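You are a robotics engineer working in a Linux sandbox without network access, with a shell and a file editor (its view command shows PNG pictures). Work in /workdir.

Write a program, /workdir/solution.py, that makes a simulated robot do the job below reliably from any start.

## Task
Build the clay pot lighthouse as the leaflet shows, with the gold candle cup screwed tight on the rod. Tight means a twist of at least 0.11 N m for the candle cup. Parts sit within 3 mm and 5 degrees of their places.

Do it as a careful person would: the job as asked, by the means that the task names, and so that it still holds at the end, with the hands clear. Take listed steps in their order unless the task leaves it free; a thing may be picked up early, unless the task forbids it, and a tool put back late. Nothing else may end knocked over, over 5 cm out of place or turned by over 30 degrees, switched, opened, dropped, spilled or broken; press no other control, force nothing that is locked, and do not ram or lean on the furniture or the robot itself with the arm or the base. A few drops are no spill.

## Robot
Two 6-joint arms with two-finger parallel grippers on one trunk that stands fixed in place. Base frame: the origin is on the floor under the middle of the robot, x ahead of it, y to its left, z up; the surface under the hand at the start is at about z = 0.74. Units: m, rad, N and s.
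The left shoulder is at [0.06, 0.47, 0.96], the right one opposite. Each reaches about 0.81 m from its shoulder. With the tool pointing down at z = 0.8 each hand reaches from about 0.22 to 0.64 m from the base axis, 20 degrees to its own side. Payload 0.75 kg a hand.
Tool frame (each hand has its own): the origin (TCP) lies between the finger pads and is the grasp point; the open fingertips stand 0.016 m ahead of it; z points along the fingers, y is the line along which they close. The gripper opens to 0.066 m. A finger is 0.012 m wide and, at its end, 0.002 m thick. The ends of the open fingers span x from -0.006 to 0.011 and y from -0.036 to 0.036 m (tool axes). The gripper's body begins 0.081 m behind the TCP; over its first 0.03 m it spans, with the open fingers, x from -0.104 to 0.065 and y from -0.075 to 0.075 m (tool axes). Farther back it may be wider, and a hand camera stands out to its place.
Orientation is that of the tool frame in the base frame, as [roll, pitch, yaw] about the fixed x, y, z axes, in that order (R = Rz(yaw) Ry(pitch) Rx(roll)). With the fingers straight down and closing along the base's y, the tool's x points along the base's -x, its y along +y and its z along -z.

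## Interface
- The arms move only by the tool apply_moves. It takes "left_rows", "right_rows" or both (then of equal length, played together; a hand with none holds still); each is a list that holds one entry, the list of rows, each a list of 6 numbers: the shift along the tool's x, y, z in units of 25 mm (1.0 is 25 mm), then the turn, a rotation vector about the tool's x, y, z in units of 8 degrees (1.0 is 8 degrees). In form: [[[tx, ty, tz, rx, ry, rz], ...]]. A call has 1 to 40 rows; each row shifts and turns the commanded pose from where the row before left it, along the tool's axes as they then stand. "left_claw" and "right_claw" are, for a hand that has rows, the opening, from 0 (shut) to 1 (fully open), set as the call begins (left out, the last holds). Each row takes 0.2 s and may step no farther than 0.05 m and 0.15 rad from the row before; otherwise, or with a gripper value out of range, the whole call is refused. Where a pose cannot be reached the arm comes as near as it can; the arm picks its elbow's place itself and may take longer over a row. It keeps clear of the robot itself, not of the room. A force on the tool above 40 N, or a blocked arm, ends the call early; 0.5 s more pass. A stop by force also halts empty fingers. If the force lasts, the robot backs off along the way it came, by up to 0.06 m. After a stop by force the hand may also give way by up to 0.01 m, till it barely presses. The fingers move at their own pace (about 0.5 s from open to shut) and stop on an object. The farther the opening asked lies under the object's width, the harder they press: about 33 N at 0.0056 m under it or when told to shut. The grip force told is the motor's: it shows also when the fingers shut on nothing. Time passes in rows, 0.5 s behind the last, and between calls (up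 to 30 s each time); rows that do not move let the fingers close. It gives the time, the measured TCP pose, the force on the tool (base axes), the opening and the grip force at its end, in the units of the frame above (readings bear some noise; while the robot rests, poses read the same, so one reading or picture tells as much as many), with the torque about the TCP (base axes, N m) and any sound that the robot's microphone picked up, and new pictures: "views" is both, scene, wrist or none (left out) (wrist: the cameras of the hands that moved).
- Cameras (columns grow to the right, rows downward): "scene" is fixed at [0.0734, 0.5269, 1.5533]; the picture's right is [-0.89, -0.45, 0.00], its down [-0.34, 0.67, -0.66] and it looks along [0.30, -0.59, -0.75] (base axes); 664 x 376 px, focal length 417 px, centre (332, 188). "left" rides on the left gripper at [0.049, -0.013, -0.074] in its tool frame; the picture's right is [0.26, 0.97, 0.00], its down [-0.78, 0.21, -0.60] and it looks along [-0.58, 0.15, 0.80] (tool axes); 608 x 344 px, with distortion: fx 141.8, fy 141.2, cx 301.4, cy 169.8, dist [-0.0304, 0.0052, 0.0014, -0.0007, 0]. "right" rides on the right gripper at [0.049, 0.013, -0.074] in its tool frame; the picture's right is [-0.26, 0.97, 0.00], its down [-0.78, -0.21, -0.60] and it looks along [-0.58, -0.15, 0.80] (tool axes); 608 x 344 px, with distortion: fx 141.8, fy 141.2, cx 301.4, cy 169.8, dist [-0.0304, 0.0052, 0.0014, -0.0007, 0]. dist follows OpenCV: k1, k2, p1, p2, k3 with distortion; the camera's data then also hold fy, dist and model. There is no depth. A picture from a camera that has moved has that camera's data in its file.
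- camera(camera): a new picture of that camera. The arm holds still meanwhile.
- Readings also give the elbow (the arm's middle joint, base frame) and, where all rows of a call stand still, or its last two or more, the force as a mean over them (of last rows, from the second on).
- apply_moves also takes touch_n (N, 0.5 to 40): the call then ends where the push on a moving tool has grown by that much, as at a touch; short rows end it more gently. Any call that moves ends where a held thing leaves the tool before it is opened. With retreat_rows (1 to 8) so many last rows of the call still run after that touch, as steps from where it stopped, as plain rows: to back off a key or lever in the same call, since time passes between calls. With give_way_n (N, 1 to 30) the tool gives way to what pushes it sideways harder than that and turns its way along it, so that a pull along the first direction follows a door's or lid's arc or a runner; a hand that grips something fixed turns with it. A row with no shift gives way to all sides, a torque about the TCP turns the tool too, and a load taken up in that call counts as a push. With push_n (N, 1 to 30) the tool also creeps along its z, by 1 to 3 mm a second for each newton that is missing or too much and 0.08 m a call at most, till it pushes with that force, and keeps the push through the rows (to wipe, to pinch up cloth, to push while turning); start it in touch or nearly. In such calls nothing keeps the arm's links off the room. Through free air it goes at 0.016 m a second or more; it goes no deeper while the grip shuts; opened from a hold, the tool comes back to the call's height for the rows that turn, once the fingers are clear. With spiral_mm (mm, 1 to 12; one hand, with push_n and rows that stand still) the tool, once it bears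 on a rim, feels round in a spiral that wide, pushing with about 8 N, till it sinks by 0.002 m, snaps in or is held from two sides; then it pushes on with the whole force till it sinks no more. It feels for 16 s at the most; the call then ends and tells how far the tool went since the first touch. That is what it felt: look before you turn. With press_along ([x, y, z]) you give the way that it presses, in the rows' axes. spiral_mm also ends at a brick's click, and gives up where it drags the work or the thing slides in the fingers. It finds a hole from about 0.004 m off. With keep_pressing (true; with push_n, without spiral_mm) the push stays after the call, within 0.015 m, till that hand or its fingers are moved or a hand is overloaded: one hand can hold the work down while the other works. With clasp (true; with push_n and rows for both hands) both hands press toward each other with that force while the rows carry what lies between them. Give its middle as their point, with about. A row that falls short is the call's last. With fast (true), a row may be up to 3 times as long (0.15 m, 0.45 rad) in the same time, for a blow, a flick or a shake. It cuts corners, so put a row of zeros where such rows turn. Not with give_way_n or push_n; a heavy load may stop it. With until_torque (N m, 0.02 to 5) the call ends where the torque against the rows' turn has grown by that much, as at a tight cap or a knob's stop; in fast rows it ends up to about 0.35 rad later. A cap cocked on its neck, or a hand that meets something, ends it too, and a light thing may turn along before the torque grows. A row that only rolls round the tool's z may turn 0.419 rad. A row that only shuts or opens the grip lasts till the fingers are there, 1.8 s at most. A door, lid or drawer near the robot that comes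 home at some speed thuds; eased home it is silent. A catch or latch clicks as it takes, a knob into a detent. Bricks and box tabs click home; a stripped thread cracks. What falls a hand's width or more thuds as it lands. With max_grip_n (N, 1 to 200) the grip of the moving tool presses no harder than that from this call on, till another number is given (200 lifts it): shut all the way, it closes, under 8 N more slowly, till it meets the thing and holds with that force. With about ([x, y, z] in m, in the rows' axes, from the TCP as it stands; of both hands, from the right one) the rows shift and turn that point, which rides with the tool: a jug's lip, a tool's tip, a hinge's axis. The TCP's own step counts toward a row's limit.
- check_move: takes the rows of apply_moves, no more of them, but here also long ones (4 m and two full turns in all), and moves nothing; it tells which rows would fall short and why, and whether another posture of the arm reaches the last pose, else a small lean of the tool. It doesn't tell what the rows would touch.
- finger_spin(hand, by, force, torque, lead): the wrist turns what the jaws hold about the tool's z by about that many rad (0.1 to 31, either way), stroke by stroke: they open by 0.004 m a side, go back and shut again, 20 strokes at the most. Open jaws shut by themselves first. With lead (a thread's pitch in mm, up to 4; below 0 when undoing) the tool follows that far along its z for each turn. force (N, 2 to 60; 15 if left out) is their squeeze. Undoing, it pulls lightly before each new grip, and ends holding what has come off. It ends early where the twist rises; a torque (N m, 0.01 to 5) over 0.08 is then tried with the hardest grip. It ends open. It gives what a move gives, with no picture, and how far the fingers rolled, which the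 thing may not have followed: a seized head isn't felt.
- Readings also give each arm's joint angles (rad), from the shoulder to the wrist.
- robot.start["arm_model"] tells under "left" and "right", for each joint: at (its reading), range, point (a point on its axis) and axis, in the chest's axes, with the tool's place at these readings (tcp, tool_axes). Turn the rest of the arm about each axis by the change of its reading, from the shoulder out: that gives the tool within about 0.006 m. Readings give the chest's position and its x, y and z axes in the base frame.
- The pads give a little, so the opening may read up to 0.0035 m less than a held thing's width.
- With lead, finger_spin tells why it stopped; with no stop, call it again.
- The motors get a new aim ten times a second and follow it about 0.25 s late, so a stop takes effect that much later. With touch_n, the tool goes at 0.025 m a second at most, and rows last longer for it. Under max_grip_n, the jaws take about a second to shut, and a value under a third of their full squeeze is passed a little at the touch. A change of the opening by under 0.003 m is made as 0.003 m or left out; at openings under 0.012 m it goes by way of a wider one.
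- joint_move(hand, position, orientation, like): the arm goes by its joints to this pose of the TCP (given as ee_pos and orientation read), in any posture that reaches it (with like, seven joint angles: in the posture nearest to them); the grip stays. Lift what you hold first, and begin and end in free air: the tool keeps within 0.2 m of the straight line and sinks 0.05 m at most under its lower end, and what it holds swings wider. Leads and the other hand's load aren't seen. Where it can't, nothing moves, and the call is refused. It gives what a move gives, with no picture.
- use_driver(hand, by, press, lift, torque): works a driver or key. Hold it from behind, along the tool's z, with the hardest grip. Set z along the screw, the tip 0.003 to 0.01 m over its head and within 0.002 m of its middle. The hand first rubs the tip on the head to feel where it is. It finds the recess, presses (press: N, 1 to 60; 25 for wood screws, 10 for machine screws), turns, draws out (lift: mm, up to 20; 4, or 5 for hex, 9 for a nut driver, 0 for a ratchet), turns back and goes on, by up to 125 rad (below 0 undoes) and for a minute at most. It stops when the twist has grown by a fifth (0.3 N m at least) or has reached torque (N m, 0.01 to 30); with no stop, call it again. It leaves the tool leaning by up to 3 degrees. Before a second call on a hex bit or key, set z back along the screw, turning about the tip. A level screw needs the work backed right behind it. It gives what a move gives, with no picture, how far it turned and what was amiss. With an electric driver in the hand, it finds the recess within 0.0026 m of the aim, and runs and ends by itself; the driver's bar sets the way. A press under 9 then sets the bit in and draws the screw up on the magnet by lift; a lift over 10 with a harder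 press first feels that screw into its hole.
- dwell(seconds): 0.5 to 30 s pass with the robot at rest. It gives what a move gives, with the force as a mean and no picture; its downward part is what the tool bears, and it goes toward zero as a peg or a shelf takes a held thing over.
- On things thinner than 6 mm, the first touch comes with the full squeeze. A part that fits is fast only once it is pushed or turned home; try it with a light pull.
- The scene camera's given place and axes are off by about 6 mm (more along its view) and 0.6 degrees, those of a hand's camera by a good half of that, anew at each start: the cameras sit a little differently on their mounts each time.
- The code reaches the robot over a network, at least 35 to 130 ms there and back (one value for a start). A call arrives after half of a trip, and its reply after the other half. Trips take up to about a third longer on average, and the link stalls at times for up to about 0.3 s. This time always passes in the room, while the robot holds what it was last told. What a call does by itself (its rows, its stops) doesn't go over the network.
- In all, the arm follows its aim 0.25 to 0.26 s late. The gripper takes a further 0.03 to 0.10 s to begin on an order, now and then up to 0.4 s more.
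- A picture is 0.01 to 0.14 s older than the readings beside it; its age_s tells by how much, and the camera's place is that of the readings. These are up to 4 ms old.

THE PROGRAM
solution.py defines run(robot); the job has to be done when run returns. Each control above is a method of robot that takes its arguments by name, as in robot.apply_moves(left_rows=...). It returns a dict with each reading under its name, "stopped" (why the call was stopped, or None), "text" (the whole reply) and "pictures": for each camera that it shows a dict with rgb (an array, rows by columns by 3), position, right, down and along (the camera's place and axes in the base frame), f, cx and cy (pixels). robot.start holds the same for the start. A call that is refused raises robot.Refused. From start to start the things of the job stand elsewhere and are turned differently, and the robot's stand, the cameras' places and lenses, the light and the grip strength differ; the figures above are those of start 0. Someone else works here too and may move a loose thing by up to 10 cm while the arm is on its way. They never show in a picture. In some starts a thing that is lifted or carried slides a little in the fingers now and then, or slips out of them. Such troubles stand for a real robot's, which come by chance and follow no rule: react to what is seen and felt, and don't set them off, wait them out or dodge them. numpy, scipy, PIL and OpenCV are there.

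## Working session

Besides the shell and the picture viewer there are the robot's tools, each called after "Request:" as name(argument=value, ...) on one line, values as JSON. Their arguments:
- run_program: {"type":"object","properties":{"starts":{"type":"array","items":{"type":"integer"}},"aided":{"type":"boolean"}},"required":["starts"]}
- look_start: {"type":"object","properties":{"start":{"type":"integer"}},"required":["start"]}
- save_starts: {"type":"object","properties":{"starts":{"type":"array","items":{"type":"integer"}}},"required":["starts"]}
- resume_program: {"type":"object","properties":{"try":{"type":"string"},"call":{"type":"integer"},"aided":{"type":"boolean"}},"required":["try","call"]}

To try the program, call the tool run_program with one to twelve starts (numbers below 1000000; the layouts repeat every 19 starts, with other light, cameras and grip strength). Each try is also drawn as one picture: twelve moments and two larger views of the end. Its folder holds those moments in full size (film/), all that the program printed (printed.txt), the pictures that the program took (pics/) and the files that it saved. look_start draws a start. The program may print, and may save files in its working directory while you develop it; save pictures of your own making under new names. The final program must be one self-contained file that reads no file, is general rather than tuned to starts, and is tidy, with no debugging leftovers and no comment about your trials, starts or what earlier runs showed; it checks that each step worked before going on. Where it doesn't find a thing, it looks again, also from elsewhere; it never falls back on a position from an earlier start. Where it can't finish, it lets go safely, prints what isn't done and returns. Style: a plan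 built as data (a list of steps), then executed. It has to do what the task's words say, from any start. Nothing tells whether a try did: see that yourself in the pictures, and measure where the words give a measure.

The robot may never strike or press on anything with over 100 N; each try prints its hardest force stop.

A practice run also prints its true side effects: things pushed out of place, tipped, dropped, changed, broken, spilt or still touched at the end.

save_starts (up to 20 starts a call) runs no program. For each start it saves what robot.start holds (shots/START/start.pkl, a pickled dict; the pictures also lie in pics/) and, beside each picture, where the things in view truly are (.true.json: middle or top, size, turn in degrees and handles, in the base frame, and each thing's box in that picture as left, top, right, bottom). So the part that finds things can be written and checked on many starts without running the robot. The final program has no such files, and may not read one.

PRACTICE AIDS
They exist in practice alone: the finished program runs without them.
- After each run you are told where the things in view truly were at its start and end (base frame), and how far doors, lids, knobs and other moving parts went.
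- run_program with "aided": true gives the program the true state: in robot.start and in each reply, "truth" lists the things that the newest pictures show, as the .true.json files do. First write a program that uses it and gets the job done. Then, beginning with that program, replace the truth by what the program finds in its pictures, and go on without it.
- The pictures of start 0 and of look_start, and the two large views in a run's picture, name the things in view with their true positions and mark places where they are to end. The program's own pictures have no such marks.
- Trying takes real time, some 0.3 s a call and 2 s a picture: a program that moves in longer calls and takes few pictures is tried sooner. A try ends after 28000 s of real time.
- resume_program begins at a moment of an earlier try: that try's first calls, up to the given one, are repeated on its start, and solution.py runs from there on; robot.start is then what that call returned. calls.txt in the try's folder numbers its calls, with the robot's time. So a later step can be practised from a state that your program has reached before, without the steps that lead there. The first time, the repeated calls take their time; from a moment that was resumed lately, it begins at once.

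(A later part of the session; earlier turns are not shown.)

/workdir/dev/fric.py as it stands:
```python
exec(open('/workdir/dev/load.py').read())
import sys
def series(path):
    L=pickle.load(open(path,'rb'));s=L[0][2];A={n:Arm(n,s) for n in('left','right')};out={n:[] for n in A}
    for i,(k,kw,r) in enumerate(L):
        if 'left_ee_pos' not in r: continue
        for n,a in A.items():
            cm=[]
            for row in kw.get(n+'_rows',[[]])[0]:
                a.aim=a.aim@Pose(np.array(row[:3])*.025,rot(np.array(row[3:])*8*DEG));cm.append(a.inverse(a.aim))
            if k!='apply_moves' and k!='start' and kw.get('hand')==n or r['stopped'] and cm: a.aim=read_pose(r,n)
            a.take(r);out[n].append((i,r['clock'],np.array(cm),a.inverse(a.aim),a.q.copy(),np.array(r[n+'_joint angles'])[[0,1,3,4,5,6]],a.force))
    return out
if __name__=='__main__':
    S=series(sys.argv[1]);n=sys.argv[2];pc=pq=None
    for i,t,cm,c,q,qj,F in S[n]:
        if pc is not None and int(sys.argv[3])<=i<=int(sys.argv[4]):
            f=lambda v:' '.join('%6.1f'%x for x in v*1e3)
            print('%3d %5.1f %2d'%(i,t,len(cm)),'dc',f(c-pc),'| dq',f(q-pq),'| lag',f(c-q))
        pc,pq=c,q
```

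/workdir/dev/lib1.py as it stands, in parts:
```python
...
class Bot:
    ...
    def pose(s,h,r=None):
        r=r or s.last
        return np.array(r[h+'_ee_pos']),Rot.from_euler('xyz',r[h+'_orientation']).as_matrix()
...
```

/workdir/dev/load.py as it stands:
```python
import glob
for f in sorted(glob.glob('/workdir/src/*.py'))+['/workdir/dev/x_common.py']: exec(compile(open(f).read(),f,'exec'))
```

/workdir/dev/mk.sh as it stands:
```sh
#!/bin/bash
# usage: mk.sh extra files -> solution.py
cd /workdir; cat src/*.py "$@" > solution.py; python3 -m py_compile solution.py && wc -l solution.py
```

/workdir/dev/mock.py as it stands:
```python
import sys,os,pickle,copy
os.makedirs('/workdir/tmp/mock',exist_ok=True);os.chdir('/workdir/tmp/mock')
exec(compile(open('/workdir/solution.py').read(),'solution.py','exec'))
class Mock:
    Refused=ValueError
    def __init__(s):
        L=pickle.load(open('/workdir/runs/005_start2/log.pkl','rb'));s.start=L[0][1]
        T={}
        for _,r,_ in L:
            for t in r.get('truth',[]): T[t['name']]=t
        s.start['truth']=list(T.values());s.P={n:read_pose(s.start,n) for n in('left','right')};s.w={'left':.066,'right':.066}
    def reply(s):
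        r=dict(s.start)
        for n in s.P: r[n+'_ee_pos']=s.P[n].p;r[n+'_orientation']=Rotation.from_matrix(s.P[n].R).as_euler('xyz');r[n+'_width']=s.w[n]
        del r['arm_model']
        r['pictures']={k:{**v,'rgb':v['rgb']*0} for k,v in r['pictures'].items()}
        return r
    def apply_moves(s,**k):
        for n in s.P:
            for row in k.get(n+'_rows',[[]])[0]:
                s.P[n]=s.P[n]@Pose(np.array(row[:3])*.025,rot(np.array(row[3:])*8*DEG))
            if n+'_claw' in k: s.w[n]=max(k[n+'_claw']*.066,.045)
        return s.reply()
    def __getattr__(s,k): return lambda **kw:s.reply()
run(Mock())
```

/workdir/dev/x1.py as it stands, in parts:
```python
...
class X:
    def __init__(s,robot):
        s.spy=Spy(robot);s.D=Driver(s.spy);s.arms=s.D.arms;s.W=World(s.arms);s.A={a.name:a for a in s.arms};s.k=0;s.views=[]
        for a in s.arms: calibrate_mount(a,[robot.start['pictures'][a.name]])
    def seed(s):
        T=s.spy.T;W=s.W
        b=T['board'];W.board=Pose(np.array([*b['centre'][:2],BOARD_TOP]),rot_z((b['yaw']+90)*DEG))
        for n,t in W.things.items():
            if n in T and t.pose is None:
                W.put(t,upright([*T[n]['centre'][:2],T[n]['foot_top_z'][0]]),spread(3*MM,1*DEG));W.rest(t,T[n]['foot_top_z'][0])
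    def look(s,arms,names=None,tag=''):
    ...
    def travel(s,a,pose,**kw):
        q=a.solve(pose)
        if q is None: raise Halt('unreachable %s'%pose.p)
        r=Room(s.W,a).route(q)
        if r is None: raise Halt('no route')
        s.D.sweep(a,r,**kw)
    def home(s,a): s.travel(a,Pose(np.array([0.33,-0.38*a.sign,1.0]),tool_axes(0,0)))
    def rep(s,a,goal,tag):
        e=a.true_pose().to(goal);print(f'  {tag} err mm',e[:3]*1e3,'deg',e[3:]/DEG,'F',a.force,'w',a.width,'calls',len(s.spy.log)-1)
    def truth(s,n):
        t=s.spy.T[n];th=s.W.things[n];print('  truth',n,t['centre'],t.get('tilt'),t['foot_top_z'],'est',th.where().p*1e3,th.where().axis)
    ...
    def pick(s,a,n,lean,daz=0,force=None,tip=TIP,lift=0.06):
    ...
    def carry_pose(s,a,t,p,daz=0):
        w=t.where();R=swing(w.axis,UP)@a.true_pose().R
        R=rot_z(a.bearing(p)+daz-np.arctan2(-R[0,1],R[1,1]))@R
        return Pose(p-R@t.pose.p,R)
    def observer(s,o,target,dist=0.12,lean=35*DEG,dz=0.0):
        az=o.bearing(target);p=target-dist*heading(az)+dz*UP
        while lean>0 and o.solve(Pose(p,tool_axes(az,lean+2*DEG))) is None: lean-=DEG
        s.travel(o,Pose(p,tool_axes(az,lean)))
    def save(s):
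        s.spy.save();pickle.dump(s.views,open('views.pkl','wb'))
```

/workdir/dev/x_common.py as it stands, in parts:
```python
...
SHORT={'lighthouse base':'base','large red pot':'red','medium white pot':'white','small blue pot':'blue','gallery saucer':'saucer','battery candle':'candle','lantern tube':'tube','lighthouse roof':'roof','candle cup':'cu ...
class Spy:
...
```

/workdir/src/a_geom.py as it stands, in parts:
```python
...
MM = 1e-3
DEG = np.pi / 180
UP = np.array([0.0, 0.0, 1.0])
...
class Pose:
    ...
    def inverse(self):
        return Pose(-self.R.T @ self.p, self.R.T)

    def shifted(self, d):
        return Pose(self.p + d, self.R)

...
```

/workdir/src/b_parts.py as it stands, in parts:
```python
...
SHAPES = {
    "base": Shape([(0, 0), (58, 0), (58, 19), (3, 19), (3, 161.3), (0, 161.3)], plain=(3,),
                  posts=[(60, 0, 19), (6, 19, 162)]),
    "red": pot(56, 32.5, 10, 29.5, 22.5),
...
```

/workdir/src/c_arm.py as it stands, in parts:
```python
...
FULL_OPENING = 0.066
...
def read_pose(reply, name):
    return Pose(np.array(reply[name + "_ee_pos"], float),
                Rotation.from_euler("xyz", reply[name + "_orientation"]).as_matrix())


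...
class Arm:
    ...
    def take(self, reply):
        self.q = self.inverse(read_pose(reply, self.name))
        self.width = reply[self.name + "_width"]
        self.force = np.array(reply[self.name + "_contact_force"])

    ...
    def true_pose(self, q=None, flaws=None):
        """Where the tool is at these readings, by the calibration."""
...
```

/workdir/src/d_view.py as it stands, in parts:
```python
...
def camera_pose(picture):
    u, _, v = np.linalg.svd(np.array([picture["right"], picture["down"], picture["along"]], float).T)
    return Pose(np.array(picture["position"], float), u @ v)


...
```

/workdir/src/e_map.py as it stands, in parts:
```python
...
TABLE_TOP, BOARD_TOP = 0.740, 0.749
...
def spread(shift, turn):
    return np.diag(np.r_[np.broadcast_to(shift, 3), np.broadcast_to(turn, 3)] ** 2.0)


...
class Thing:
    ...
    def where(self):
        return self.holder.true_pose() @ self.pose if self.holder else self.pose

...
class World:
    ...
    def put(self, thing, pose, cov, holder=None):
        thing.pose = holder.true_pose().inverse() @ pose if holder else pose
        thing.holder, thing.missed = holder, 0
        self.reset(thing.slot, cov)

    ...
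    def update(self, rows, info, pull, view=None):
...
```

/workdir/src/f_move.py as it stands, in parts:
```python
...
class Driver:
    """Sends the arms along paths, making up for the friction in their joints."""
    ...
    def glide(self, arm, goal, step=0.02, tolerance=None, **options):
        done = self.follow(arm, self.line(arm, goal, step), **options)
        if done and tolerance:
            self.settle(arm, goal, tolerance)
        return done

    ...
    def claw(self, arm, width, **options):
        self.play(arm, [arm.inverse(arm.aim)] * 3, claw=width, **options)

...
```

```bash
cd /workdir; python3 - <<'E'
import sys;sys.argv=['']
__name__='x';exec(open('/workdir/dev/fric.py').read())
S=series('runs/007_start2/log.pkl')
f=lambda v:' '.join('%6.1f'%x for x in v*1e3)
for n,lo,hi in(('left',8,48),('right',143,160)):
  pc=None
  for i,t,cm,c,q,qj,F in S[n]:
    if pc is not None and lo<=i<=hi: print('%3d %2d'%(i,len(cm)),'dc',f(c-pc),'| dqj',f(qj-pq),'| lag',f(c-qj),'| q-qj',f(q-qj))
    pc,pq=c,qj
E
```

```text
  8  3 dc    8.2   72.3   60.6  -13.3 -123.8   19.0 | dqj   11.0   70.0   47.0  -11.0 -125.0   14.0 | lag    3.3    9.8   10.7  -12.3  -13.9   11.0 | q-qj    0.6   -0.3   -0.3   -0.9   -2.0    0.7
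  9  1 dc   -8.2  -33.4  -18.9   -2.7   15.1    0.0 | dqj   -4.0    0.0   -7.0    2.0    3.0   -2.0 | lag   -0.8  -23.5   -1.2  -16.9   -1.8   13.0 | q-qj    0.9   -0.3    1.4   -0.6    0.4    2.1
 10  1 dc    0.0    0.0    0.0    0.0    0.0    0.0 | dqj    0.0    0.0    0.0   -3.0    0.0    0.0 | lag   -0.8  -23.5   -1.2  -13.9   -1.8   13.0 | q-qj    0.8   -0.3   -0.2   -1.6    1.9    2.9
 11  4 dc    6.9   78.1   27.8   -0.3  -69.0    0.1 | dqj    0.0   49.0   10.0   13.0  -56.0   -8.0 | lag    6.0    5.6   16.6  -27.3  -14.8   21.1 | q-qj    1.2   -1.8    1.5   -1.7   -1.2    1.8
 12  1 dc    0.8  -33.4    2.1   -1.3    0.0    6.2 | dqj    6.0    0.0    6.0  -20.0   -5.0   21.0 | lag    0.8  -27.8   12.7   -8.6   -9.8    6.4 | q-qj   -0.8   -0.8   -0.5    1.0   -1.6   -2.7
 13  1 dc   -6.7   -2.5    0.0    9.8   11.8  -12.1 | dqj   -4.0    0.0    0.0   24.0    4.0  -25.0 | lag   -1.9  -30.2   12.7  -22.8   -2.0   19.3 | q-qj   -0.0   -1.6    1.6    1.9   -3.5   -0.4
 14  1 dc    5.1   -2.0  -17.8   -7.4    1.7    8.4 | dqj    0.0   -2.0   -4.0   -9.0    7.0    9.0 | lag    3.2  -30.3   -1.1  -21.2   -7.3   18.7 | q-qj    0.2    0.4    1.0    3.8   -1.9   -4.2
 15  1 dc   -0.0   -2.0   17.4   -8.2  -13.8    6.8 | dqj    0.0    0.0    2.0    0.0   -9.0    0.0 | lag    3.2  -32.3   14.3  -29.4  -12.1   25.5 | q-qj    0.5   -1.2    0.0   -0.6   -0.4   -0.4
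 16  1 dc    0.0   -1.0    0.6   -5.6   10.3    4.5 | dqj    2.0   -3.0    3.0  -24.0    0.0   19.0 | lag    1.2  -30.3   11.9  -11.0   -1.8   11.0 | q-qj   -0.1   -1.0    1.6    0.7   -1.4   -0.1
 17  1 dc   -4.8   39.0  -16.8    8.7    1.6   -9.8 | dqj    0.0    1.0    0.0   14.0    0.0  -12.0 | lag   -3.7    7.7   -4.9  -16.3   -0.1   13.2 | q-qj   -0.7   -1.0    0.3   -0.4   -0.9   -0.4
 18  1 dc    0.0    0.0    0.0    0.0    0.0    0.0 | dqj    0.0    2.0   -1.0    0.0    0.0    0.0 | lag   -3.7    5.7   -3.9  -16.3   -0.1   13.2 | q-qj   -0.6   -1.7    1.2   -0.5   -0.1   -0.2
 19  3 dc    0.0    0.0    0.0    0.0    0.0    0.0 | dqj   -2.0    0.0   -2.0   -5.0    2.0    5.0 | lag   -1.7    5.7   -1.9  -11.3   -2.1    8.2 | q-qj   -0.6   -0.6   -0.2   -0.0   -0.1    2.7
 20  3 dc    0.0    0.0    0.0    0.0    0.0    0.0 | dqj    0.0    0.0    0.0   10.0    0.0   -7.0 | lag   -1.7    5.7   -1.9  -21.3   -2.1   15.2 | q-qj   -1.2   -0.6    0.7    1.9   -2.7   -2.8
 21  8 dc   -0.2 -153.8  -41.3    1.0  156.9    3.3 | dqj    0.0 -115.0  -44.0  -14.0  162.0   19.0 | lag   -1.9  -33.2    0.8   -6.2   -7.3   -0.5 | q-qj   -0.3    0.1    1.0   -0.6   -0.3    2.0
 22  1 dc    0.0    0.0    0.0    0.0    0.0    0.0 | dqj    0.0    0.0    0.0    0.0    2.0    0.0 | lag   -1.9  -33.2    0.8   -6.2   -9.3   -0.5 | q-qj   -0.3   -0.0   -0.4   -0.8   -0.8    2.2
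 23 11 dc  417.4  316.1 -928.5   -6.5  651.0    3.8 | dqj  416.0  276.0 -918.0  -14.0  645.0    7.0 | lag   -0.5    6.9   -9.7    1.2   -3.3   -3.7 | q-qj   -1.3   -0.1   -0.1   -0.4    0.0    1.3
 24  0 dc    0.0    0.0    0.0    0.0    0.0    0.0 | dqj    0.0    1.0    0.0    0.0    0.0   -1.0 | lag   -0.5    5.9   -9.7    1.2   -3.3   -2.7 | q-qj   -1.2    1.6   -4.5    0.8    3.0   -0.5
 25  1 dc    0.0    0.0    0.0    0.0    0.0    0.0 | dqj    0.0    0.0    0.0    0.0    0.0    0.0 | lag   -0.5    5.9   -9.7    1.2   -3.3   -2.7 | q-qj   -1.1    2.1   -5.4    0.7    3.3   -0.4
 26  0 dc    0.0    0.0    0.0    0.0    0.0    0.0 | dqj    0.0    0.0   -2.0    0.0    0.0    0.0 | lag   -0.5    5.9   -7.7    1.2   -3.3   -2.7 | q-qj   -1.2   -0.9    2.9    1.3   -1.8   -1.9
 27  1 dc    0.0    0.0    0.0    0.0    0.0    0.0 | dqj    0.0    0.0    0.0    0.0    0.0    0.0 | lag   -0.5    5.9   -7.7    1.2   -3.3   -2.7 | q-qj   -1.1   -0.5    2.5    1.2   -1.9   -1.8
 28  3 dc   -5.3    3.7   88.3   -6.1  -89.7    7.3 | dqj   -4.0   11.0   61.0   -5.0  -76.0    1.0 | lag   -1.8   -1.4   19.6    0.1  -17.0    3.7 | q-qj    1.1   -0.6    0.1   -1.3    0.2    1.6
 29  1 dc    0.0  -39.5    4.6   10.5   -2.9   -6.8 | dqj    0.0    0.0   13.0    5.0   -9.0   -1.0 | lag   -1.8  -40.9   11.2    5.6  -10.9   -2.2 | q-qj   -0.0   -2.8    4.0   -0.2   -3.5    1.1
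 30  1 dc    4.2   -3.8  -22.9    6.8   11.6   -5.9 | dqj    0.0   -2.0  -13.0   11.0    9.0   -6.0 | lag    2.4  -42.7    1.3    1.5   -8.3   -2.1 | q-qj   -0.3   -0.6    1.2    0.5   -1.5    0.9
 31  1 dc    0.6   -3.9   17.4   -0.0   -6.9   -0.0 | dqj    0.0  -12.0   20.0    0.0  -13.0    0.0 | lag    3.0  -34.5   -1.3    1.5   -2.1   -2.1 | q-qj    0.3   -0.9    1.2    0.6   -2.3    0.5
 32  1 dc    0.0    0.0    0.0    0.0    0.0    0.0 | dqj    0.0    0.0    0.0    0.0   -1.0    0.0 | lag    3.0  -34.5   -1.3    1.5   -1.1   -2.1 | q-qj    0.5   -1.2    1.8    0.5   -1.5    0.6
 33  8 dc    1.1   58.5  140.1   -4.5 -158.3   -3.0 | dqj    2.0   23.0  125.0    0.0 -149.0  -10.0 | lag    2.2    1.0   13.8   -3.0  -10.4    5.0 | q-qj   -0.3   -0.2   -1.2   -0.8    0.8    0.5
 34  1 dc    0.0  -38.6    7.3    0.0   -4.2    0.5 | dqj    3.0    0.0    9.0   -6.0   -7.0    3.0 | lag   -0.8  -37.6   12.1    3.0   -7.7    2.4 | q-qj   -1.3   -1.2    0.4    2.0    0.1   -1.2
 35  1 dc   -5.4   -0.0    1.0    4.2    0.0    2.8 | dqj    0.0    0.0    2.0    2.0   -1.0    4.0 | lag   -6.2  -37.6   11.1    5.2   -6.7    1.2 | q-qj   -0.6   -1.8    0.4   -1.7   -0.7    0.8
 36  1 dc   -1.7   -0.0    0.0    3.4    2.9    0.0 | dqj   -1.0   -2.0    2.0    0.0    0.0    3.0 | lag   -6.9  -35.6    9.1    8.6   -3.8   -1.8 | q-qj   -0.2   -0.5    1.9   -0.8   -2.6    0.3
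 37  1 dc   -1.3   37.8  -13.7    3.0    2.6    0.0 | dqj   -2.0    0.0    0.0    2.0    0.0    0.0 | lag   -6.2    2.1   -4.6    9.6   -1.3   -1.8 | q-qj   -1.0    0.3   -0.7   -0.5    0.1    1.1
 38  1 dc    8.3    0.0   -0.8    1.5    1.0    0.3 | dqj    2.0    0.0    0.0    2.0    0.0    2.0 | lag    0.1    2.1   -5.4    9.1   -0.3   -3.4 | q-qj   -0.9    0.5   -0.6    0.3   -0.4    1.4
 39  1 dc   -7.9    0.0   -0.9   -0.0    1.3   -4.1 | dqj   -4.0    2.0    0.0    3.0    0.0   -5.0 | lag   -3.8    0.1   -6.2    6.1    1.0   -2.6 | q-qj    0.1   -1.3   -2.6   -1.3    1.6    2.9
 40  1 dc    0.0    0.0    0.0    0.0    0.0    0.0 | dqj    0.0    0.0   -2.0    2.0    0.0    0.0 | lag   -3.8    0.1   -4.2    4.1    1.0   -2.6 | q-qj   -0.8   -1.0   -1.1   -0.4    1.9    0.5
 41  1 dc    7.2    2.2   17.9  -12.6  -11.9   -1.8 | dqj    0.0    0.0    7.0   -9.0   -6.0   -4.0 | lag    3.4    2.3    6.7    0.5   -5.0   -0.3 | q-qj    0.5   -1.3    0.8    0.8    0.6    1.4
 42  1 dc    0.8    1.1  -14.7   11.5    7.4   -0.0 | dqj    2.0    5.0  -11.0    7.0   11.0   -3.0 | lag    2.2   -1.6    3.0    5.0   -8.6    2.7 | q-qj   -0.2    0.3   -0.7   -0.4    0.6    1.3
 43  1 dc   -0.0  -39.1   11.7  -10.2   -5.9    5.0 | dqj    0.0    0.0    6.0   -5.0   -7.0    0.0 | lag    2.2  -40.7    8.7   -0.2   -7.5    7.7 | q-qj   -0.1   -0.9    1.5   -0.7   -1.4    1.0
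 44  1 dc    0.0   -2.2   -7.2   -0.0    0.0    3.4 | dqj    0.0    0.0   -2.0   -2.0    5.0    9.0 | lag    2.2  -42.9    3.5    1.8  -12.5    2.1 | q-qj    0.1   -2.7    2.2   -0.5   -3.7    0.6
 45  1 dc    0.0   -1.1    6.8    8.0    0.3    0.0 | dqj    0.0   -4.0    0.0    9.0   -5.0    0.0 | lag    2.2  -39.9   10.3    0.8   -7.2    2.1 | q-qj    0.3   -0.3   -0.2   -1.8    0.1    1.8
 46  1 dc   -6.8    0.0    1.8   -7.0   -0.0   -7.0 | dqj   -2.0    0.0    0.0   -2.0    2.0   -4.0 | lag   -2.7  -39.9   12.1   -4.1   -9.2   -0.9 | q-qj   -0.8   -1.6    1.8   -0.8   -2.3    1.7
 47  1 dc    6.8   39.5    0.6   -1.9   -0.0   -0.0 | dqj    2.0    0.0    2.0  -10.0    0.0    0.0 | lag    2.2   -0.4   10.7    4.0   -9.2   -0.9 | q-qj   -0.3   -0.5   -1.2    1.6   -0.2    0.2
 48  1 dc    0.0    0.0    0.0    0.0    0.0    0.0 | dqj    0.0    0.0    0.0    0.0    0.0    0.0 | lag    2.2   -0.4   10.7    4.0   -9.2   -0.9 | q-qj    0.2   -0.8    0.3    0.6   -1.5    0.2
143  3 dc   -6.7   11.0   71.4   -0.3  -73.6    0.3 | dqj   -5.0    7.0   59.0    0.0  -67.0   -7.0 | lag   -3.2   12.6    6.7    3.1  -11.8    1.1 | q-qj    0.3   -0.5    0.6   -0.1    0.3    1.9
144  1 dc    0.0    0.0    0.0    0.0    0.0    0.0 | dqj    0.0    0.0    2.0    0.0   -1.0    0.0 | lag   -3.2   12.6    4.7    3.1  -10.8    1.1 | q-qj    0.2   -0.7    0.2   -0.1   -0.1    1.7
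145  6 dc   -0.4   24.0   83.6    0.2 -107.4   -2.5 | dqj   -3.0   28.0   75.0    0.0 -101.0   -1.0 | lag   -0.6    8.6   13.3    3.3  -17.1   -0.4 | q-qj    0.0   -2.0    3.5    1.4   -4.0   -1.0
146  1 dc    3.4  -42.0    2.5    0.0   -1.0    4.2 | dqj    0.0    0.0    9.0    4.0  -11.0   -2.0 | lag    2.8  -33.4    6.8   -0.7   -7.1    5.8 | q-qj    0.0   -0.6    0.3    0.3   -2.3    1.3
147  1 dc    1.5   -2.5  -20.3    0.2   11.0    4.0 | dqj    0.0    0.0   -2.0    2.0    5.0    0.0 | lag    4.2  -35.9  -11.5   -2.5   -1.1    9.8 | q-qj    0.4   -1.8    0.4   -1.9   -0.1    1.9
148  1 dc    1.3   -1.7    0.0   -2.4   -0.0    3.6 | dqj    1.0   -2.0  -12.0    0.0    9.0    5.0 | lag    4.5  -35.6    0.5   -4.9  -10.1    8.4 | q-qj    0.4    0.4   -0.0   -0.7   -0.0   -0.3
149  1 dc    0.6   -1.8   19.3   -3.1   -6.5    0.0 | dqj    2.0   -5.0   16.0   -6.0   -9.0    5.0 | lag    3.1  -32.4    3.8   -2.0   -7.5    3.4 | q-qj   -0.4   -0.8    2.3    1.1   -2.3    0.2
150  1 dc    0.0   46.4  -19.2    0.0    6.8    0.0 | dqj    2.0    4.0  -13.0   -3.0    9.0    2.0 | lag    1.1   10.0   -2.4    1.0   -9.8    1.4 | q-qj   -0.5   -1.2    2.1   -0.5   -1.7    0.4
151  1 dc   -5.3    0.0   15.8    7.8   -5.2   -7.3 | dqj   -2.0    1.0    0.0    7.0    0.0   -2.0 | lag   -2.2    9.0   13.4    1.8  -14.9   -3.8 | q-qj    0.3    0.6    0.2    0.1   -0.6   -0.1
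152  1 dc    0.0    0.0    0.0    0.0    0.0    0.0 | dqj    0.0    2.0    0.0    2.0   -2.0   -2.0 | lag   -2.2    7.0   13.4   -0.2  -12.9   -1.8 | q-qj   -0.1   -1.4    1.6   -1.8    0.0    1.4
153  1 dc   -0.6  -42.9   10.0   -7.7  -11.0   -1.6 | dqj   -3.0   -2.0   16.0   -2.0  -10.0    0.0 | lag    0.2  -33.9    7.4   -5.9  -13.9   -3.4 | q-qj    0.8   -0.8    2.4   -0.6   -2.5    1.3
154  1 dc    5.8    0.0  -16.9   -1.6    0.0    0.0 | dqj    1.0    0.0   -5.0   -5.0   -4.0   -3.0 | lag    5.0  -33.9   -4.5   -2.6   -9.9   -0.4 | q-qj    1.0   -0.3   -0.8   -0.9    1.4    1.0
155  1 dc   -0.0   -0.2   14.3    7.6    0.0    0.0 | dqj    4.0   -1.0    5.0   -2.0   -3.0    0.0 | lag    1.0  -33.1    4.8    7.0   -6.9   -0.4 | q-qj   -0.5   -0.6   -0.4    1.1    0.4    1.4
156  1 dc   -4.8   44.4  -12.0    1.6    5.8    0.0 | dqj   -2.0    0.0    2.0    7.0   -2.0   -2.0 | lag   -1.8   11.3   -9.2    1.6    0.9    1.6 | q-qj    0.6   -1.4   -0.2   -0.6    0.9    2.0
157  1 dc   -0.7    0.8   -2.3   -7.6    3.1    0.0 | dqj   -2.0    1.0   -5.0   -5.0   12.0   -1.0 | lag   -0.6   11.1   -6.5   -1.0   -8.0    2.6 | q-qj    0.5   -0.1    1.0    0.1   -1.4    0.3
158  1 dc    5.8  -44.9    0.0    0.0   -9.2   10.4 | dqj    6.0    2.0   -2.0   -4.0   -1.0   13.0 | lag   -0.8  -35.8   -4.5    3.0  -16.1   -0.0 | q-qj   -1.7   -0.9    0.1    1.0   -0.1    0.2
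159  1 dc   -5.2   -1.3   13.4    6.0   -2.9  -11.5 | dqj    0.0   -9.0    9.0    2.0  -14.0    0.0 | lag   -6.0  -28.1   -0.1    7.0   -5.0  -11.5 | q-qj   -1.6    0.2    1.1    1.1   -2.1   -1.2
160  1 dc    0.0    0.0    0.0    0.0    0.0    0.0 | dqj   -2.0    0.0    1.0    0.0    0.0    0.0 | lag   -4.0  -28.1   -1.1    7.0   -5.0  -11.5 | q-qj    0.4   -0.5    0.8    1.1   -2.3   -1.2
```

```bash
cd /workdir; python3 - <<'E'
p='/workdir/dev/x1.py';s=open(p).read()
s=s.replace("""        s.spy=Spy(robot);s.D=Driver(s.spy)""","""        if 'arm_model' not in robot.start or robot.start['clock']>0:
            st=dict(robot.start)
            for n in('left','right'):
                robot.joint_move(hand=n,position=st[n+'_ee_pos'],orientation=st[n+'_orientation'],like=st[n+'_joint angles'])
            r=robot.apply_moves(left_rows=[[[0]*6]],right_rows=[[[0]*6]],views='both')
            st['pictures']={};st['truth']=r.get('truth',[]);st['arm_model']={'left':{'point':[0,[0.06,0.47,0]]},'right':{'point':[0,[0.06,-0.47,0]]}}
            for n in('left','right'):
                pic=dict(r['pictures'][n]);c=read_pose(st,n)@read_pose(r,n).inverse()@camera_pose(pic)
                pic.update(position=c.p,right=c.R[:,0],down=c.R[:,1],along=c.R[:,2]);st['pictures'][n]=pic
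            robot.start=st
        s.spy=Spy(robot);s.D=Driver(s.spy)""")
s=s.replace("    def save(s):","""    def resync(s,a):
        r=s.spy.log[-1][2];p=read_pose(r,a.name)
        s.D.take(s.spy.joint_move(hand=a.name,position=r[a.name+'_ee_pos'],orientation=r[a.name+'_orientation'],like=r[a.name+'_joint angles']));a.aim=p
    def letgo(s,a,t,extra=0.016):
        w=t.where();s.D.claw(a,min(a.width+extra,FULL_OPENING));s.W.put(t,w,spread(2*MM,2*DEG))
    def save(s):""")
open(p,'w').write(s)
p='/workdir/src/b_parts.py';s=open(p).read()
s=s.replace("(58, 19), (3, 19)","(58, 20), (3, 20)").replace("(60, 0, 19), (6, 19, 162)","(60, 0, 20), (6, 20, 162)")
open(p,'w').write(s)
E
cat > dev/x1b.py <<'E'
def run(robot):
    x=X(robot);W=x.W;D=x.D;L,R=x.arms;T=W.things
    try:
        x.seed();x.look(x.arms);base=T['base'];t=T['cup']
        top=lambda dz:base.pose([0,0,0.1613+dz])
        x.pick(L,'cup',8*DEG)
        x.travel(L,x.carry_pose(L,t,np.array([0.33,0.07,0.97])))
        for dz,d in((-0.06,0.08),(-0.03,0.06),(0,0.05)):
            x.observer(R,t.where().p,d,45*DEG,dz);x.look([L,R],tag='under')
        x.home(R)
        spot=np.array([0.30,-0.01,BOARD_TOP])
        x.travel(L,x.carry_pose(L,t,spot+0.05*UP));x.look([L])
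        for dz in(0.006,0.002,-0.002):
            G=x.carry_pose(L,t,spot+dz*UP);D.glide(L,G,step=0.004,learn=dz>0.005);x.rep(L,G,'lower')
        x.letgo(L,t);x.look([L]);x.truth('cup');D.glide(L,L.true_pose().shifted(0.07*UP));x.look([L]);x.truth('cup');x.home(L)
        x.pick(R,'cup',0,tip=np.array([0.0005,0,0.016]))
        x.travel(R,x.carry_pose(R,t,top(0.03)))
        x.observer(L,top(-0.02),0.10,42*DEG);x.look([R,L],tag='under')
        x.observer(L,top(0.0),0.08,35*DEG);x.look([R,L],tag='under')
        for dz in(0.006,0.003):
            G=x.carry_pose(R,t,top(dz));D.glide(R,G,tolerance=0.5*MM);x.rep(R,G,'over');x.look([R,L]);print('  rel',t.pose.p*1e3,t.pose.axis,R.width);x.truth('cup');x.truth('base')
        for dz in(0,-0.003,-0.006):
            G=x.carry_pose(R,t,top(dz));D.glide(R,G,step=0.002,learn=False);x.rep(R,G,'down');x.look([R,L],['cup','saucer','base']);x.truth('cup')
        r=D.take(x.spy.finger_spin(hand='right',by=6.3,force=15,torque=0.16,lead=1.0));print(r['text']);x.look([R,L],['saucer','base']);x.truth('cup');print(x.spy.T['cup'],x.spy.T['base'])
        for k in range(3):
            r=D.take(x.spy.finger_spin(hand='right',by=25,force=15,torque=0.16,lead=1.0));print(r['text']);x.look([R,L],['saucer','base']);x.truth('cup');print(x.spy.T['cup'],x.spy.T['base'])
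            if x.spy.T['cup']['foot_top_z'][0]<0.9015: break
    except Exception:
        import traceback;print(traceback.format_exc())
    finally:
        x.save()
E
dev/mk.sh dev/x_common.py dev/x1.py dev/x1b.py; time python3 dev/mock.py 2>&1 | grep -v look | cut -c1-150 | grep -A12 Traceb; tail -2 runs/007_start2/calls.txt
```

```text
1044 solution.py
217 269.7 s apply_moves
218 272.3 s apply_moves
real	0m5.990s
user	0m6.113s
sys	0m0.423s
```

Request:
resume_program(try="007_start2", call=218, aided=true)

```text
start 2: the program ran to its end; ended at 275 s after 3 calls; force stops 0; side effects: none; picture: runs/008_start2/film.png
truly, at the start (base frame, m): lighthouse base middle [0.425, -0.042, 0.83], turned -91.0 degrees; large red pot middle [0.504, 0.202, 0.777], turned 145.0 degrees; medium white pot middle [0.358, -0.183, 0.773], turned -37.0 degrees; small blue pot middle [0.308, -0.061, 0.769], turned 45.0 degrees; gallery saucer middle [0.47, -0.197, 0.755], turned 23.0 degrees; battery candle middle [0.532, -0.391, 0.756], turned 174.0 degrees; lantern tube middle [0.391, 0.116, 0.779], turned 28.0 degrees; lighthouse roof middle [0.414, -0.384, 0.761], turned -23.0 degrees; candle cup middle [0.402, 0.251, 0.751], turned -112.0 degrees; lighthouse project board middle [0.505, -0.043, 0.744], turned -91.0 degrees; lighthouse leaflet middle [0.678, -0.046, 0.882], turned -91.0 degrees
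truly, at the end (base frame, m): lighthouse base middle [0.425, -0.042, 0.83], turned -91.0 degrees; large red pot middle [0.425, -0.043, 0.797], turned 122.0 degrees; medium white pot middle [0.426, -0.042, 0.841], turned -31.0 degrees; small blue pot middle [0.425, -0.041, 0.877], turned 36.0 degrees; gallery saucer middle [0.424, -0.041, 0.903], turned 38.0 degrees; battery candle middle [0.532, -0.391, 0.756], turned 174.0 degrees; lantern tube middle [0.391, 0.116, 0.779], turned 28.0 degrees; lighthouse roof middle [0.414, -0.384, 0.761], turned -23.0 degrees; candle cup middle [0.402, 0.251, 0.751], turned -112.0 degrees; teal t-shirt middle [0.478, -0.588, 0.772], its own corners (two of the hem, then the upper outer ends) [[0.453, -0.616, 0.741], [0.464, -0.557, 0.741], [0.448, -0.498, 0.741], [0.523, -0.633, 0.741]], the middle of its top edge [0.493, -0.565, 0.801], 19% lying open
Traceback (most recent call last):
  File "solution.py", line 1017, in run
    x.seed();x.look(x.arms);base=T['base'];t=T['cup']
    ~~~~~~^^
  File "solution.py", line 960, in seed
    b=T['board'];W.board=Pose(np.array([*b['centre'][:2],BOARD_TOP]),rot_z((b['yaw']+90)*DEG))
      ~^^^^^^^^^
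KeyError: 'board'
```

```bash
cd /workdir; cat > dev/seed.py <<'E'
import sys,pickle
exec(open('/workdir/dev/load.py').read())
T={}
for f in sys.argv[1:]:
  f,_,n=f.partition(':')
  for k,kw,r in pickle.load(open(f'/workdir/runs/{f}/log.pkl','rb'))[:int(n)+1 if n else None]:
    for t in r.get('truth',[]) or []:
        if t['name'] in SHORT: T[SHORT[t['name']]]=t
open('/workdir/tmp/seed.py','w').write('\nSEED='+repr(T)+'\n')
E
python3 dev/seed.py 007_start2; sed -i "s/        T=s.spy.T;W=s.W/        T={**globals().get('SEED',{}),**s.spy.T};s.spy.T=T;W=s.W/" dev/x1.py; dev/mk.sh dev/x_common.py tmp/seed.py dev/x1.py dev/x1b.py
```

```text
1046 solution.py
```

Request:
resume_program(try="007_start2", call=218, aided=true)

```text
start 2: the program ran to its end; ended at 387 s after 73 calls; force stops 1, the hardest at 40 N; side effects: none; picture: runs/009_start2/film.png
truly, at the start (base frame, m): lighthouse base middle [0.425, -0.042, 0.83], turned -91.0 degrees; large red pot middle [0.504, 0.202, 0.777], turned 145.0 degrees; medium white pot middle [0.358, -0.183, 0.773], turned -37.0 degrees; small blue pot middle [0.308, -0.061, 0.769], turned 45.0 degrees; gallery saucer middle [0.47, -0.197, 0.755], turned 23.0 degrees; battery candle middle [0.532, -0.391, 0.756], turned 174.0 degrees; lantern tube middle [0.391, 0.116, 0.779], turned 28.0 degrees; lighthouse roof middle [0.414, -0.384, 0.761], turned -23.0 degrees; candle cup middle [0.402, 0.251, 0.751], turned -112.0 degrees; lighthouse project board middle [0.505, -0.043, 0.744], turned -91.0 degrees; lighthouse leaflet middle [0.678, -0.046, 0.882], turned -91.0 degrees
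truly, at the end (base frame, m): lighthouse base middle [0.425, -0.042, 0.83], turned -91.0 degrees; large red pot middle [0.425, -0.043, 0.797], turned 122.0 degrees; medium white pot middle [0.426, -0.042, 0.841], turned -31.0 degrees; small blue pot middle [0.425, -0.041, 0.877], turned 36.0 degrees; gallery saucer middle [0.425, -0.042, 0.903], turned 38.0 degrees; battery candle middle [0.532, -0.391, 0.756], turned 174.0 degrees; lantern tube middle [0.391, 0.116, 0.779], turned 28.0 degrees; lighthouse roof middle [0.414, -0.384, 0.761], turned -23.0 degrees; candle cup middle [0.471, -0.099, 0.77], turned -69.0 degrees; lighthouse project board middle [0.505, -0.043, 0.744], turned -91.0 degrees; lighthouse leaflet middle [0.678, -0.046, 0.882], turned -91.0 degrees

right_joint angles: [0.803, 0.85, 0.0, 0.611, 0.019, 1.719, -0.037]
right_elbow: [0.2441, -0.2801, 1.1131]
chest position: [-0.0001, 0.0, 0.96]
chest axes: [[1.0, 0.0, 0.0], [0.0, 1.0, 0.0], [0.0, 0.0, 1.0]]
stops so far: 1, the hardest at 40 N
stopped: the force on the tool passed its limit at 40 N (the readings are from after the stop); the commanded pose is now the measured one
fingers rolled: 0.0
strokes: 0
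   # 68 apply_moves {'stops so far': '1, the hardest at 40 N'}
  look 68 r  sau+0.69/5 bas+0.89/2
  look 68 l  bas+0.83/3 sau+0.98/1
  truth cup [0.443, -0.062, 0.93] 1 [0.919, 0.942] est [444.628 -61.389 918.885] [-0.013 -0.004  1.   ]
{'name': 'candle cup', 'centre': [0.443, -0.062, 0.93], 'size': [0.043, 0.043, 0.023], 'yaw': -156.0, 'tilt': 1, 'foot_top_z': [0.919, 0.942]} {'name': 'lighthouse base', 'centre': [0.425, -0.042, 0.83], 'size': [0.12, 0.12, 0.162], 'yaw': -91.0, 'tilt': 0, 'foot_top_z': [0.749, 0.91]}
   # 69 finger_spin {'stopped': 'the grip shut on nothing', 'heard': 'thud', 'stops so far': '1, the hardest at 40 N', 'strokes': 1}
clock: 386.5
left_ee_pos: [0.3903, 0.047, 0.8798]
left_orientation: [-3.072, 0.532, 2.34]
left_contact_force: [-0.6, 0.4, -0.3]
left_mean force: [-0.49, -0.05, 0.23]
left_moment: [0.01, -0.03, -0.05]
left_width: 0.0583
left_grasp_force: 0.0
left_joint angles: [0.901, 0.429, 0.0, 1.689, 0.04, 0.487, 0.051]
left_elbow: [0.1709, 0.3301, 1.208]
right_ee_pos: [0.4431, -0.0695, 0.9504]
right_orientation: [3.129, -0.042, -2.377]
right_contact_force: [-6.0, -6.5, -2.7]
right_mean force: [-5.94, -6.3, -2.4]
right_moment: [0.15, -0.11, -0.01]
right_width: 0.0
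right_grasp_force: 19.8
right_joint angles: [0.803, 0.852, 0.0, 0.595, 0.014, 1.738, 0.04]
right_elbow: [0.244, -0.2792, 1.1129]
chest position: [-0.0001, 0.0, 0.96]
chest axes: [[1.0, 0.0, 0.0], [0.0, 1.0, 0.0], [0.0, 0.0, 1.0]]
heard: thud
stops so far: 1, the hardest at 40 N
fingers rolled: 0.0
strokes: 1
stopped: the grip shut on nothing
   # 70 apply_moves {'stops so far': '1, the hardest at 40 N'}
  look 70 r  sau+0.70/5 bas+0.81/4
  look 70 l  bas+0.86/2 sau+1.00/3
  truth cup [0.471, -0.099, 0.77] 149 [0.746, 0.794] est [444.856 -62.645 922.692] [-0.015  0.002  1.   ]
{'name': 'candle cup', 'centre': [0.471, -0.099, 0.77], 'size': [0.043, 0.043, 0.023], 'yaw': -69.0, 'tilt': 149, 'foot_top_z': [0.746, 0.794]} {'name': 'lighthouse base', 'centre': [0.425, -0.042, 0.83], 'size': [0.12, 0.12, 0.162], 'yaw': -91.0, 'tilt': 0, 'foot_top_z': [0.749, 0.91]}
```

```bash
cd /workdir; cut -c1-200 runs/009_start2/printed.txt | head -130; ls runs/009_start2
```

```text
  look 1 l  cup+0.88/4 tub+1.00/5 red+0.91/3 bas+0.93/13 whi+0.98/1
  look 1 r  can+0.92/1 roo+1.00/0 red+1.00/3 bas+0.86/27 whi+1.00/10 blu+1.00/0 sau+1.00/1 tub+0.98/1
  look 3 l  cup+0.96/6 tub+1.00/26
  hover err mm [ 0.375 -0.679  0.843] deg [ 0.049 -0.152 -0.332] F [-0.7  1.  -4.7] w 0.0651 calls 8
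  look 9 l  cup+0.99/12
  down err mm [ 2.336 -0.756  2.035] deg [-0.018 -0.308 -0.131] F [ 1.5 -0.9  1.7] w 0.0651 calls 10
  settled err mm [-0.069  0.553  0.249] deg [ 0.002  0.153 -0.151] F [ 7.7 -3.8 -3.3] w 0.0651 calls 12
  look 13 l  cup+0.97/17
  truth cup [0.402, 0.251, 0.751] 0 [0.74, 0.763] est [400.655 256.606 740.22 ] [0.001 0.002 1.   ]
  shut err mm [-0.089  1.088  0.703] deg [-0.197  0.213  0.191] F [ 2.6 -1.4 -0.3] w 0.0422 calls 15
  grip 9.8
  rel [ 5.292  0.656 29.551] [-0.14   0.007 -0.99 ]
  look 17 l  cup+0.97/2 tub+1.00/8
  rel [ 5.873 -0.695 27.375] [-0.148  0.03  -0.989] 0.0422
  truth cup [0.401, 0.25, 0.814] 1 [0.802, 0.826] est [398.483 255.201 802.802] [0.018 0.024 1.   ]
  look 20 l under cup+0.91/8 bas+0.94/13 sau+0.98/18 can-0.40/0 tub+1.00/11
  look 20 r under tub+1.00/1 cup+0.76/9 whi+0.93/7 blu+0.99/5 bas-0.79/31 sau+0.94/3 red+0.99/8
  look 22 l under cup+0.96/4 bas+0.79/3 sau+0.96/3 tub+1.00/6
  look 22 r under cup+0.78/2 tub+1.00/3 sau+0.97/4 blu+1.00/3 whi+0.96/1 bas-0.75/48 red+0.99/2
  look 24 l under cup+0.91/3 sau+1.00/0 bas+0.88/7 tub+1.00/6
  look 24 r under cup+0.82/1 tub+0.97/4 sau+0.95/3 blu+1.00/1 whi+0.92/0 bas+0.78/23 red+0.92/1
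  look 27 l  cup+0.97/0 bas+0.82/8 can+0.96/26 roo+0.90/7 tub-0.89/32
  lower err mm [ 0.545 -2.     2.97 ] deg [-0.766 -0.185  0.348] F [ 1.2 -2.1  2.3] w 0.0422 calls 28
  lower err mm [ 0.271 -0.989  0.261] deg [-0.235 -0.073  0.001] F [1.9 0.5 7. ] w 0.0422 calls 29
  lower err mm [ 0.29   3.667 -3.481] deg [ 0.83   0.247 -0.095] F [-3.3  7.4  3.3] w 0.0422 calls 30
  look 32 l  cup+0.93/1 can+1.00/11 red+1.00/17 roo+0.95/1 bas+0.93/1
  truth cup [0.299, -0.016, 0.76] 0 [0.749, 0.772] est [298.028 -14.528 750.691] [ 0.015 -0.004  1.   ]
  look 34 l  red+1.00/2 cup+0.72/3 bas+0.88/10 can+1.00/3 roo+0.88/1 tub+0.92/11
  truth cup [0.299, -0.016, 0.76] 0 [0.749, 0.772] est [299.101 -15.266 749.996] [0.012 0.002 1.   ]
  look 37 r  cup+0.79/1 tub+1.00/1 red+1.00/1 bas+0.82/5 whi+1.00/0
  hover err mm [-0.287 -0.605  1.347] deg [-0.217 -0.082  0.051] F [-0.1  1.6  1.4] w 0.0654 calls 38
  look 39 r  cup+0.77/3 tub+0.98/1 red+0.94/4 bas+0.75/5
  down err mm [-0.235 -0.059  1.265] deg [-0.228 -0.155  0.153] F [1.1 2.  2.2] w 0.0654 calls 40
  settled err mm [-0.235 -0.059  1.265] deg [-0.228 -0.155  0.153] F [1.1 2.  2.2] w 0.0654 calls 40
  look 41 r  cup+0.87/1
  truth cup [0.299, -0.016, 0.76] 0 [0.749, 0.772] est [298.972 -15.164 750.154] [ 0.002 -0.008  1.   ]
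  shut err mm [0.313 2.558 4.422] deg [ 0.415 -0.275  0.38 ] F [2.1 2.5 7.6] w 0.0425 calls 43
  grip 9.9
  rel [-2.214  0.967 26.117] [ 0.014 -0.005 -1.   ]
  look 45 r  cup+0.98/1 tub+1.00/1 red+1.00/0 bas+0.82/3 whi+1.00/0
  rel [-2.807  0.043 27.35 ] [ 0.02   0.001 -1.   ] 0.0425
  truth cup [0.302, -0.012, 0.816] 0 [0.804, 0.827] est [302.334 -10.762 803.845] [-0.008 -0.011  1.   ]
  look 48 r under cup+1.00/2 sau+0.67/3 blu+1.00/1 whi+0.97/1 bas+0.97/5 red+0.92/2 tub+1.00/6 can+0.68/1
  look 48 l under blu+0.95/4 whi+1.00/1 bas+0.88/11 sau+0.96/3 red+0.98/1 cup+0.89/1 roo+1.00/0 tub+1.00/18
  look 50 r under cup+1.00/0 sau+0.64/10 blu+1.00/8 whi+1.00/10 bas+0.93/9 red+0.89/1 tub+1.00/6 can+0.63/1
  look 50 l under blu+0.94/0 whi+0.98/1 bas+0.81/17 sau+0.99/9 red+0.98/1 cup+0.89/1 tub+1.00/3
   # 54 apply_moves {'right hand out of reach, approached as far as the arm can': 'row 1 (row 1: the arm would meet the other arm; short by 0.004 m and 0.017 rad)'}
stopped: ['row 1 (row 1: the arm would meet the other arm; short by 0.004 m and 0.017 rad)']
   # 55 apply_moves {'right hand out of reach, approached as far as the arm can': 'row 1 (row 1: the arm would meet the other arm; short by 0.028 m and 0.017 rad)'}
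stopped: ['row 1 (row 1: the arm would meet the other arm; short by 0.028 m and 0.017 rad)']
   # 56 apply_moves {'right hand out of reach, approached as far as the arm can': 'row 1 (row 1: the arm would meet the other arm; short by 0.028 m and 0.017 rad)'}
stopped: ['row 1 (row 1: the arm would meet the other arm; short by 0.028 m and 0.017 rad)']
   # 57 apply_moves {'right hand out of reach, approached as far as the arm can': 'row 1 (row 1: the arm would meet the other arm; short by 0.028 m and 0.017 rad)'}
stopped: ['row 1 (row 1: the arm would meet the other arm; short by 0.028 m and 0.017 rad)']
  over err mm [-18.554  17.422  -8.474] deg [-0.61   0.906 -0.013] F [  8.2 -25.5  17.2] w 0.0425 calls 57
  look 58 r  cup+0.97/0 sau+0.70/5 blu+1.00/12 whi+0.95/5 bas+0.95/10 red+0.88/1 tub+1.00/8 can+0.61/4
  look 58 l  whi+0.98/1 bas+0.87/9 blu+0.95/2 red+1.00/0 sau+0.96/2 cup+0.91/2 tub+1.00/6
  rel [-2.984 -0.046 27.833] [ 0.023  0.002 -1.   ] 0.0425
  truth cup [0.444, -0.061, 0.933] 0 [0.921, 0.945] est [444.234 -60.637 921.971] [-0.018 -0.009  1.   ]
  truth base [0.425, -0.042, 0.83] 0 [0.749, 0.91] est [424.865 -42.811 746.549] [-0.    -0.004  1.   ]
   # 59 apply_moves {'right hand out of reach, approached as far as the arm can': 'row 1 (row 1: the arm would meet the other arm; short by 0.032 m and 0.035 rad)'}
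stopped: ['row 1 (row 1: the arm would meet the other arm; short by 0.032 m and 0.035 rad)']
  over err mm [-18.81   17.463 -10.775] deg [-0.516  1.004  0.179] F [  8.8 -25.1  16.3] w 0.0425 calls 59
  look 60 r  cup+1.00/0 sau+0.67/4 blu+1.00/8 whi+0.95/3 bas+0.93/5 red+0.88/1 tub+1.00/7 can+0.56/3
  look 60 l  whi+0.98/1 bas+0.86/3 blu+0.98/1 red+1.00/0 sau+0.95/3 cup+0.91/2 tub+1.00/2
  rel [-3.013 -0.051 27.887] [ 0.023  0.002 -1.   ] 0.0425
  truth cup [0.443, -0.061, 0.933] 0 [0.921, 0.944] est [444.254 -60.617 921.395] [-0.018 -0.009  1.   ]
  truth base [0.425, -0.042, 0.83] 0 [0.749, 0.91] est [424.818 -42.833 746.482] [-0.001 -0.004  1.   ]
   # 61 apply_moves {'right hand out of reach, approached as far as the arm can': 'row 1 (row 1: the arm would meet the other arm; short by 0.032 m and 0.035 rad)'}
stopped: ['row 1 (row 1: the arm would meet the other arm; short by 0.032 m and 0.035 rad)']
  down err mm [-18.938  17.377 -13.364] deg [-0.513  1.027  0.188] F [  7.6 -26.8  17. ] w 0.0425 calls 61
  look 62 r  cup+1.00/0 sau+0.68/5 bas+0.94/10
  look 62 l  bas+0.82/3 sau+0.96/2 cup+0.89/1
  truth cup [0.443, -0.061, 0.932] 0 [0.921, 0.944] est [444.251 -60.597 920.992] [-0.018 -0.009  1.   ]
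   # 63 apply_moves {'right hand out of reach, approached as far as the arm can': 'row 1 (row 1: the arm would meet the other arm; short by 0.032 m and 0.035 rad)'}
stopped: ['row 1 (row 1: the arm would meet the other arm; short by 0.032 m and 0.035 rad)']
  down err mm [-19.236  17.226 -15.878] deg [-0.493  1.031  0.136] F [  5.9 -26.8  16.3] w 0.0425 calls 63
  look 64 r  cup+1.00/0 sau+0.65/3 bas+0.94/10
  look 64 l  bas+0.86/4 sau+0.95/4 cup+0.87/0
  truth cup [0.443, -0.062, 0.932] 0 [0.92, 0.943] est [444.342 -60.45  920.513] [-0.019 -0.01   1.   ]
   # 65 apply_moves {'right hand out of reach, approached as far as the arm can': 'row 1 (row 1: the arm would meet the other arm; short by 0.032 m and 0.035 rad)'}
stopped: ['row 1 (row 1: the arm would meet the other arm; short by 0.032 m and 0.035 rad)']
  down err mm [-19.306  17.2   -18.607] deg [-0.56   1.101  0.255] F [  6.1 -26.8  15.7] w 0.0425 calls 65
  look 66 r  cup+1.00/0 sau+0.69/3 bas+0.96/5
  look 66 l  bas+0.83/2 sau+0.98/3 cup+0.87/0
  truth cup [0.443, -0.062, 0.931] 0 [0.92, 0.943] est [444.416 -60.425 920.224] [-0.02 -0.01  1.  ]
   # 67 finger_spin {'stopped': 'the force on the tool passed its limit at 40 N (the readings are from after the stop); the commanded pose is now the measured one', 'stops so far': '1, the hardest at 
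clock: 366.2
left_ee_pos: [0.3896, 0.0464, 0.8797]
left_orientation: [-3.07, 0.531, 2.342]
left_contact_force: [-0.8, 0.9, -0.1]
left_mean force: [-5.11, 30.32, -11.86]
left_moment: [-0.19, 0.01, 0.06]
left_width: 0.0583
left_grasp_force: 0.0
left_joint angles: [0.902, 0.429, 0.0, 1.691, 0.04, 0.489, 0.052]
left_elbow: [0.1709, 0.3301, 1.208]
right_ee_pos: [0.4432, -0.0684, 0.9469]
right_orientation: [3.122, -0.037, -2.3]
right_contact_force: [8.8, 8.7, 4.9]
right_mean force: [-1.47, -38.63, 11.34]
right_moment: [0.08, 0.19, 0.06]
right_width: 0.0425
right_grasp_force: 13.1
right_joint angles: [0.803, 0.85, 0.0, 0.611, 0.019, 1.719, -0.037]
right_elbow: [0.2441, -0.2801, 1.1131]
chest position: [-0.0001, 0.0, 0.96]
chest axes: [[1.0, 0.0, 0.0], [0.0, 1.0, 0.0], [0.0, 0.0, 1.0]]
stops so far: 1, the hardest at 40 N
stopped: the force on the tool passed its limit at 40 N (the readings are from after the stop); the commanded pose is now the measured one
fingers rolled: 0.0
strokes: 0
   # 68 apply_moves {'stops so far': '1, the hardest at 40 N'}
  look 68 r  sau+0.69/5 bas+0.89/2
  look 68 l  bas+0.83/3 sau+0.98/1
  truth cup [0.443, -0.062, 0.93] 1 [0.919, 0.942] est [444.628 -61.389 918.885] [-0.013 -0.004  1.   ]
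{'name': 'candle cup', 'centre': [0.443, -0.062, 0.93], 'size': [0.043, 0.043, 0.023], 'yaw': -156.0, 'tilt': 1, 'foot_top_z': [0.919, 0.942]} {'name': 'lighthouse base', 'centre': [0.425, -0.042, 0.8
   # 69 finger_spin {'stopped': 'the grip shut on nothing', 'heard': 'thud', 'stops so far': '1, the hardest at 40 N', 'strokes': 1}
clock: 386.5
left_ee_pos: [0.3903, 0.047, 0.8798]
left_orientation: [-3.072, 0.532, 2.34]
left_contact_force: [-0.6, 0.4, -0.3]
left_mean force: [-0.49, -0.05, 0.23]
left_moment: [0.01, -0.03, -0.05]
left_width: 0.0583
left_grasp_force: 0.0
left_joint angles: [0.901, 0.429, 0.0, 1.689, 0.04, 0.487, 0.051]
left_elbow: [0.1709, 0.3301, 1.208]
right_ee_pos: [0.4431, -0.0695, 0.9504]
right_orientation: [3.129, -0.042, -2.377]
calls.txt
film
film.png
log.pkl
ov_001_left.jpg
ov_001_right.jpg
ov_003_left.jpg
ov_009_left.jpg
ov_013_left.jpg
ov_017_left.jpg
ov_020_left.jpg
ov_020_right.jpg
ov_022_left.jpg
ov_022_right.jpg
ov_024_left.jpg
ov_024_right.jpg
ov_027_left.jpg
ov_032_left.jpg
ov_034_left.jpg
ov_037_right.jpg
ov_039_right.jpg
ov_041_right.jpg
ov_045_right.jpg
ov_048_left.jpg
ov_048_right.jpg
ov_050_left.jpg
ov_050_right.jpg
ov_058_left.jpg
ov_058_right.jpg
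ov_060_left.jpg
ov_060_right.jpg
ov_062_left.jpg
ov_062_right.jpg
ov_064_left.jpg
ov_064_right.jpg
ov_066_left.jpg
ov_066_right.jpg
ov_068_left.jpg
ov_068_right.jpg
ov_070_left.jpg
ov_070_right.jpg
pics
printed.txt
solution.py
views.pkl
```

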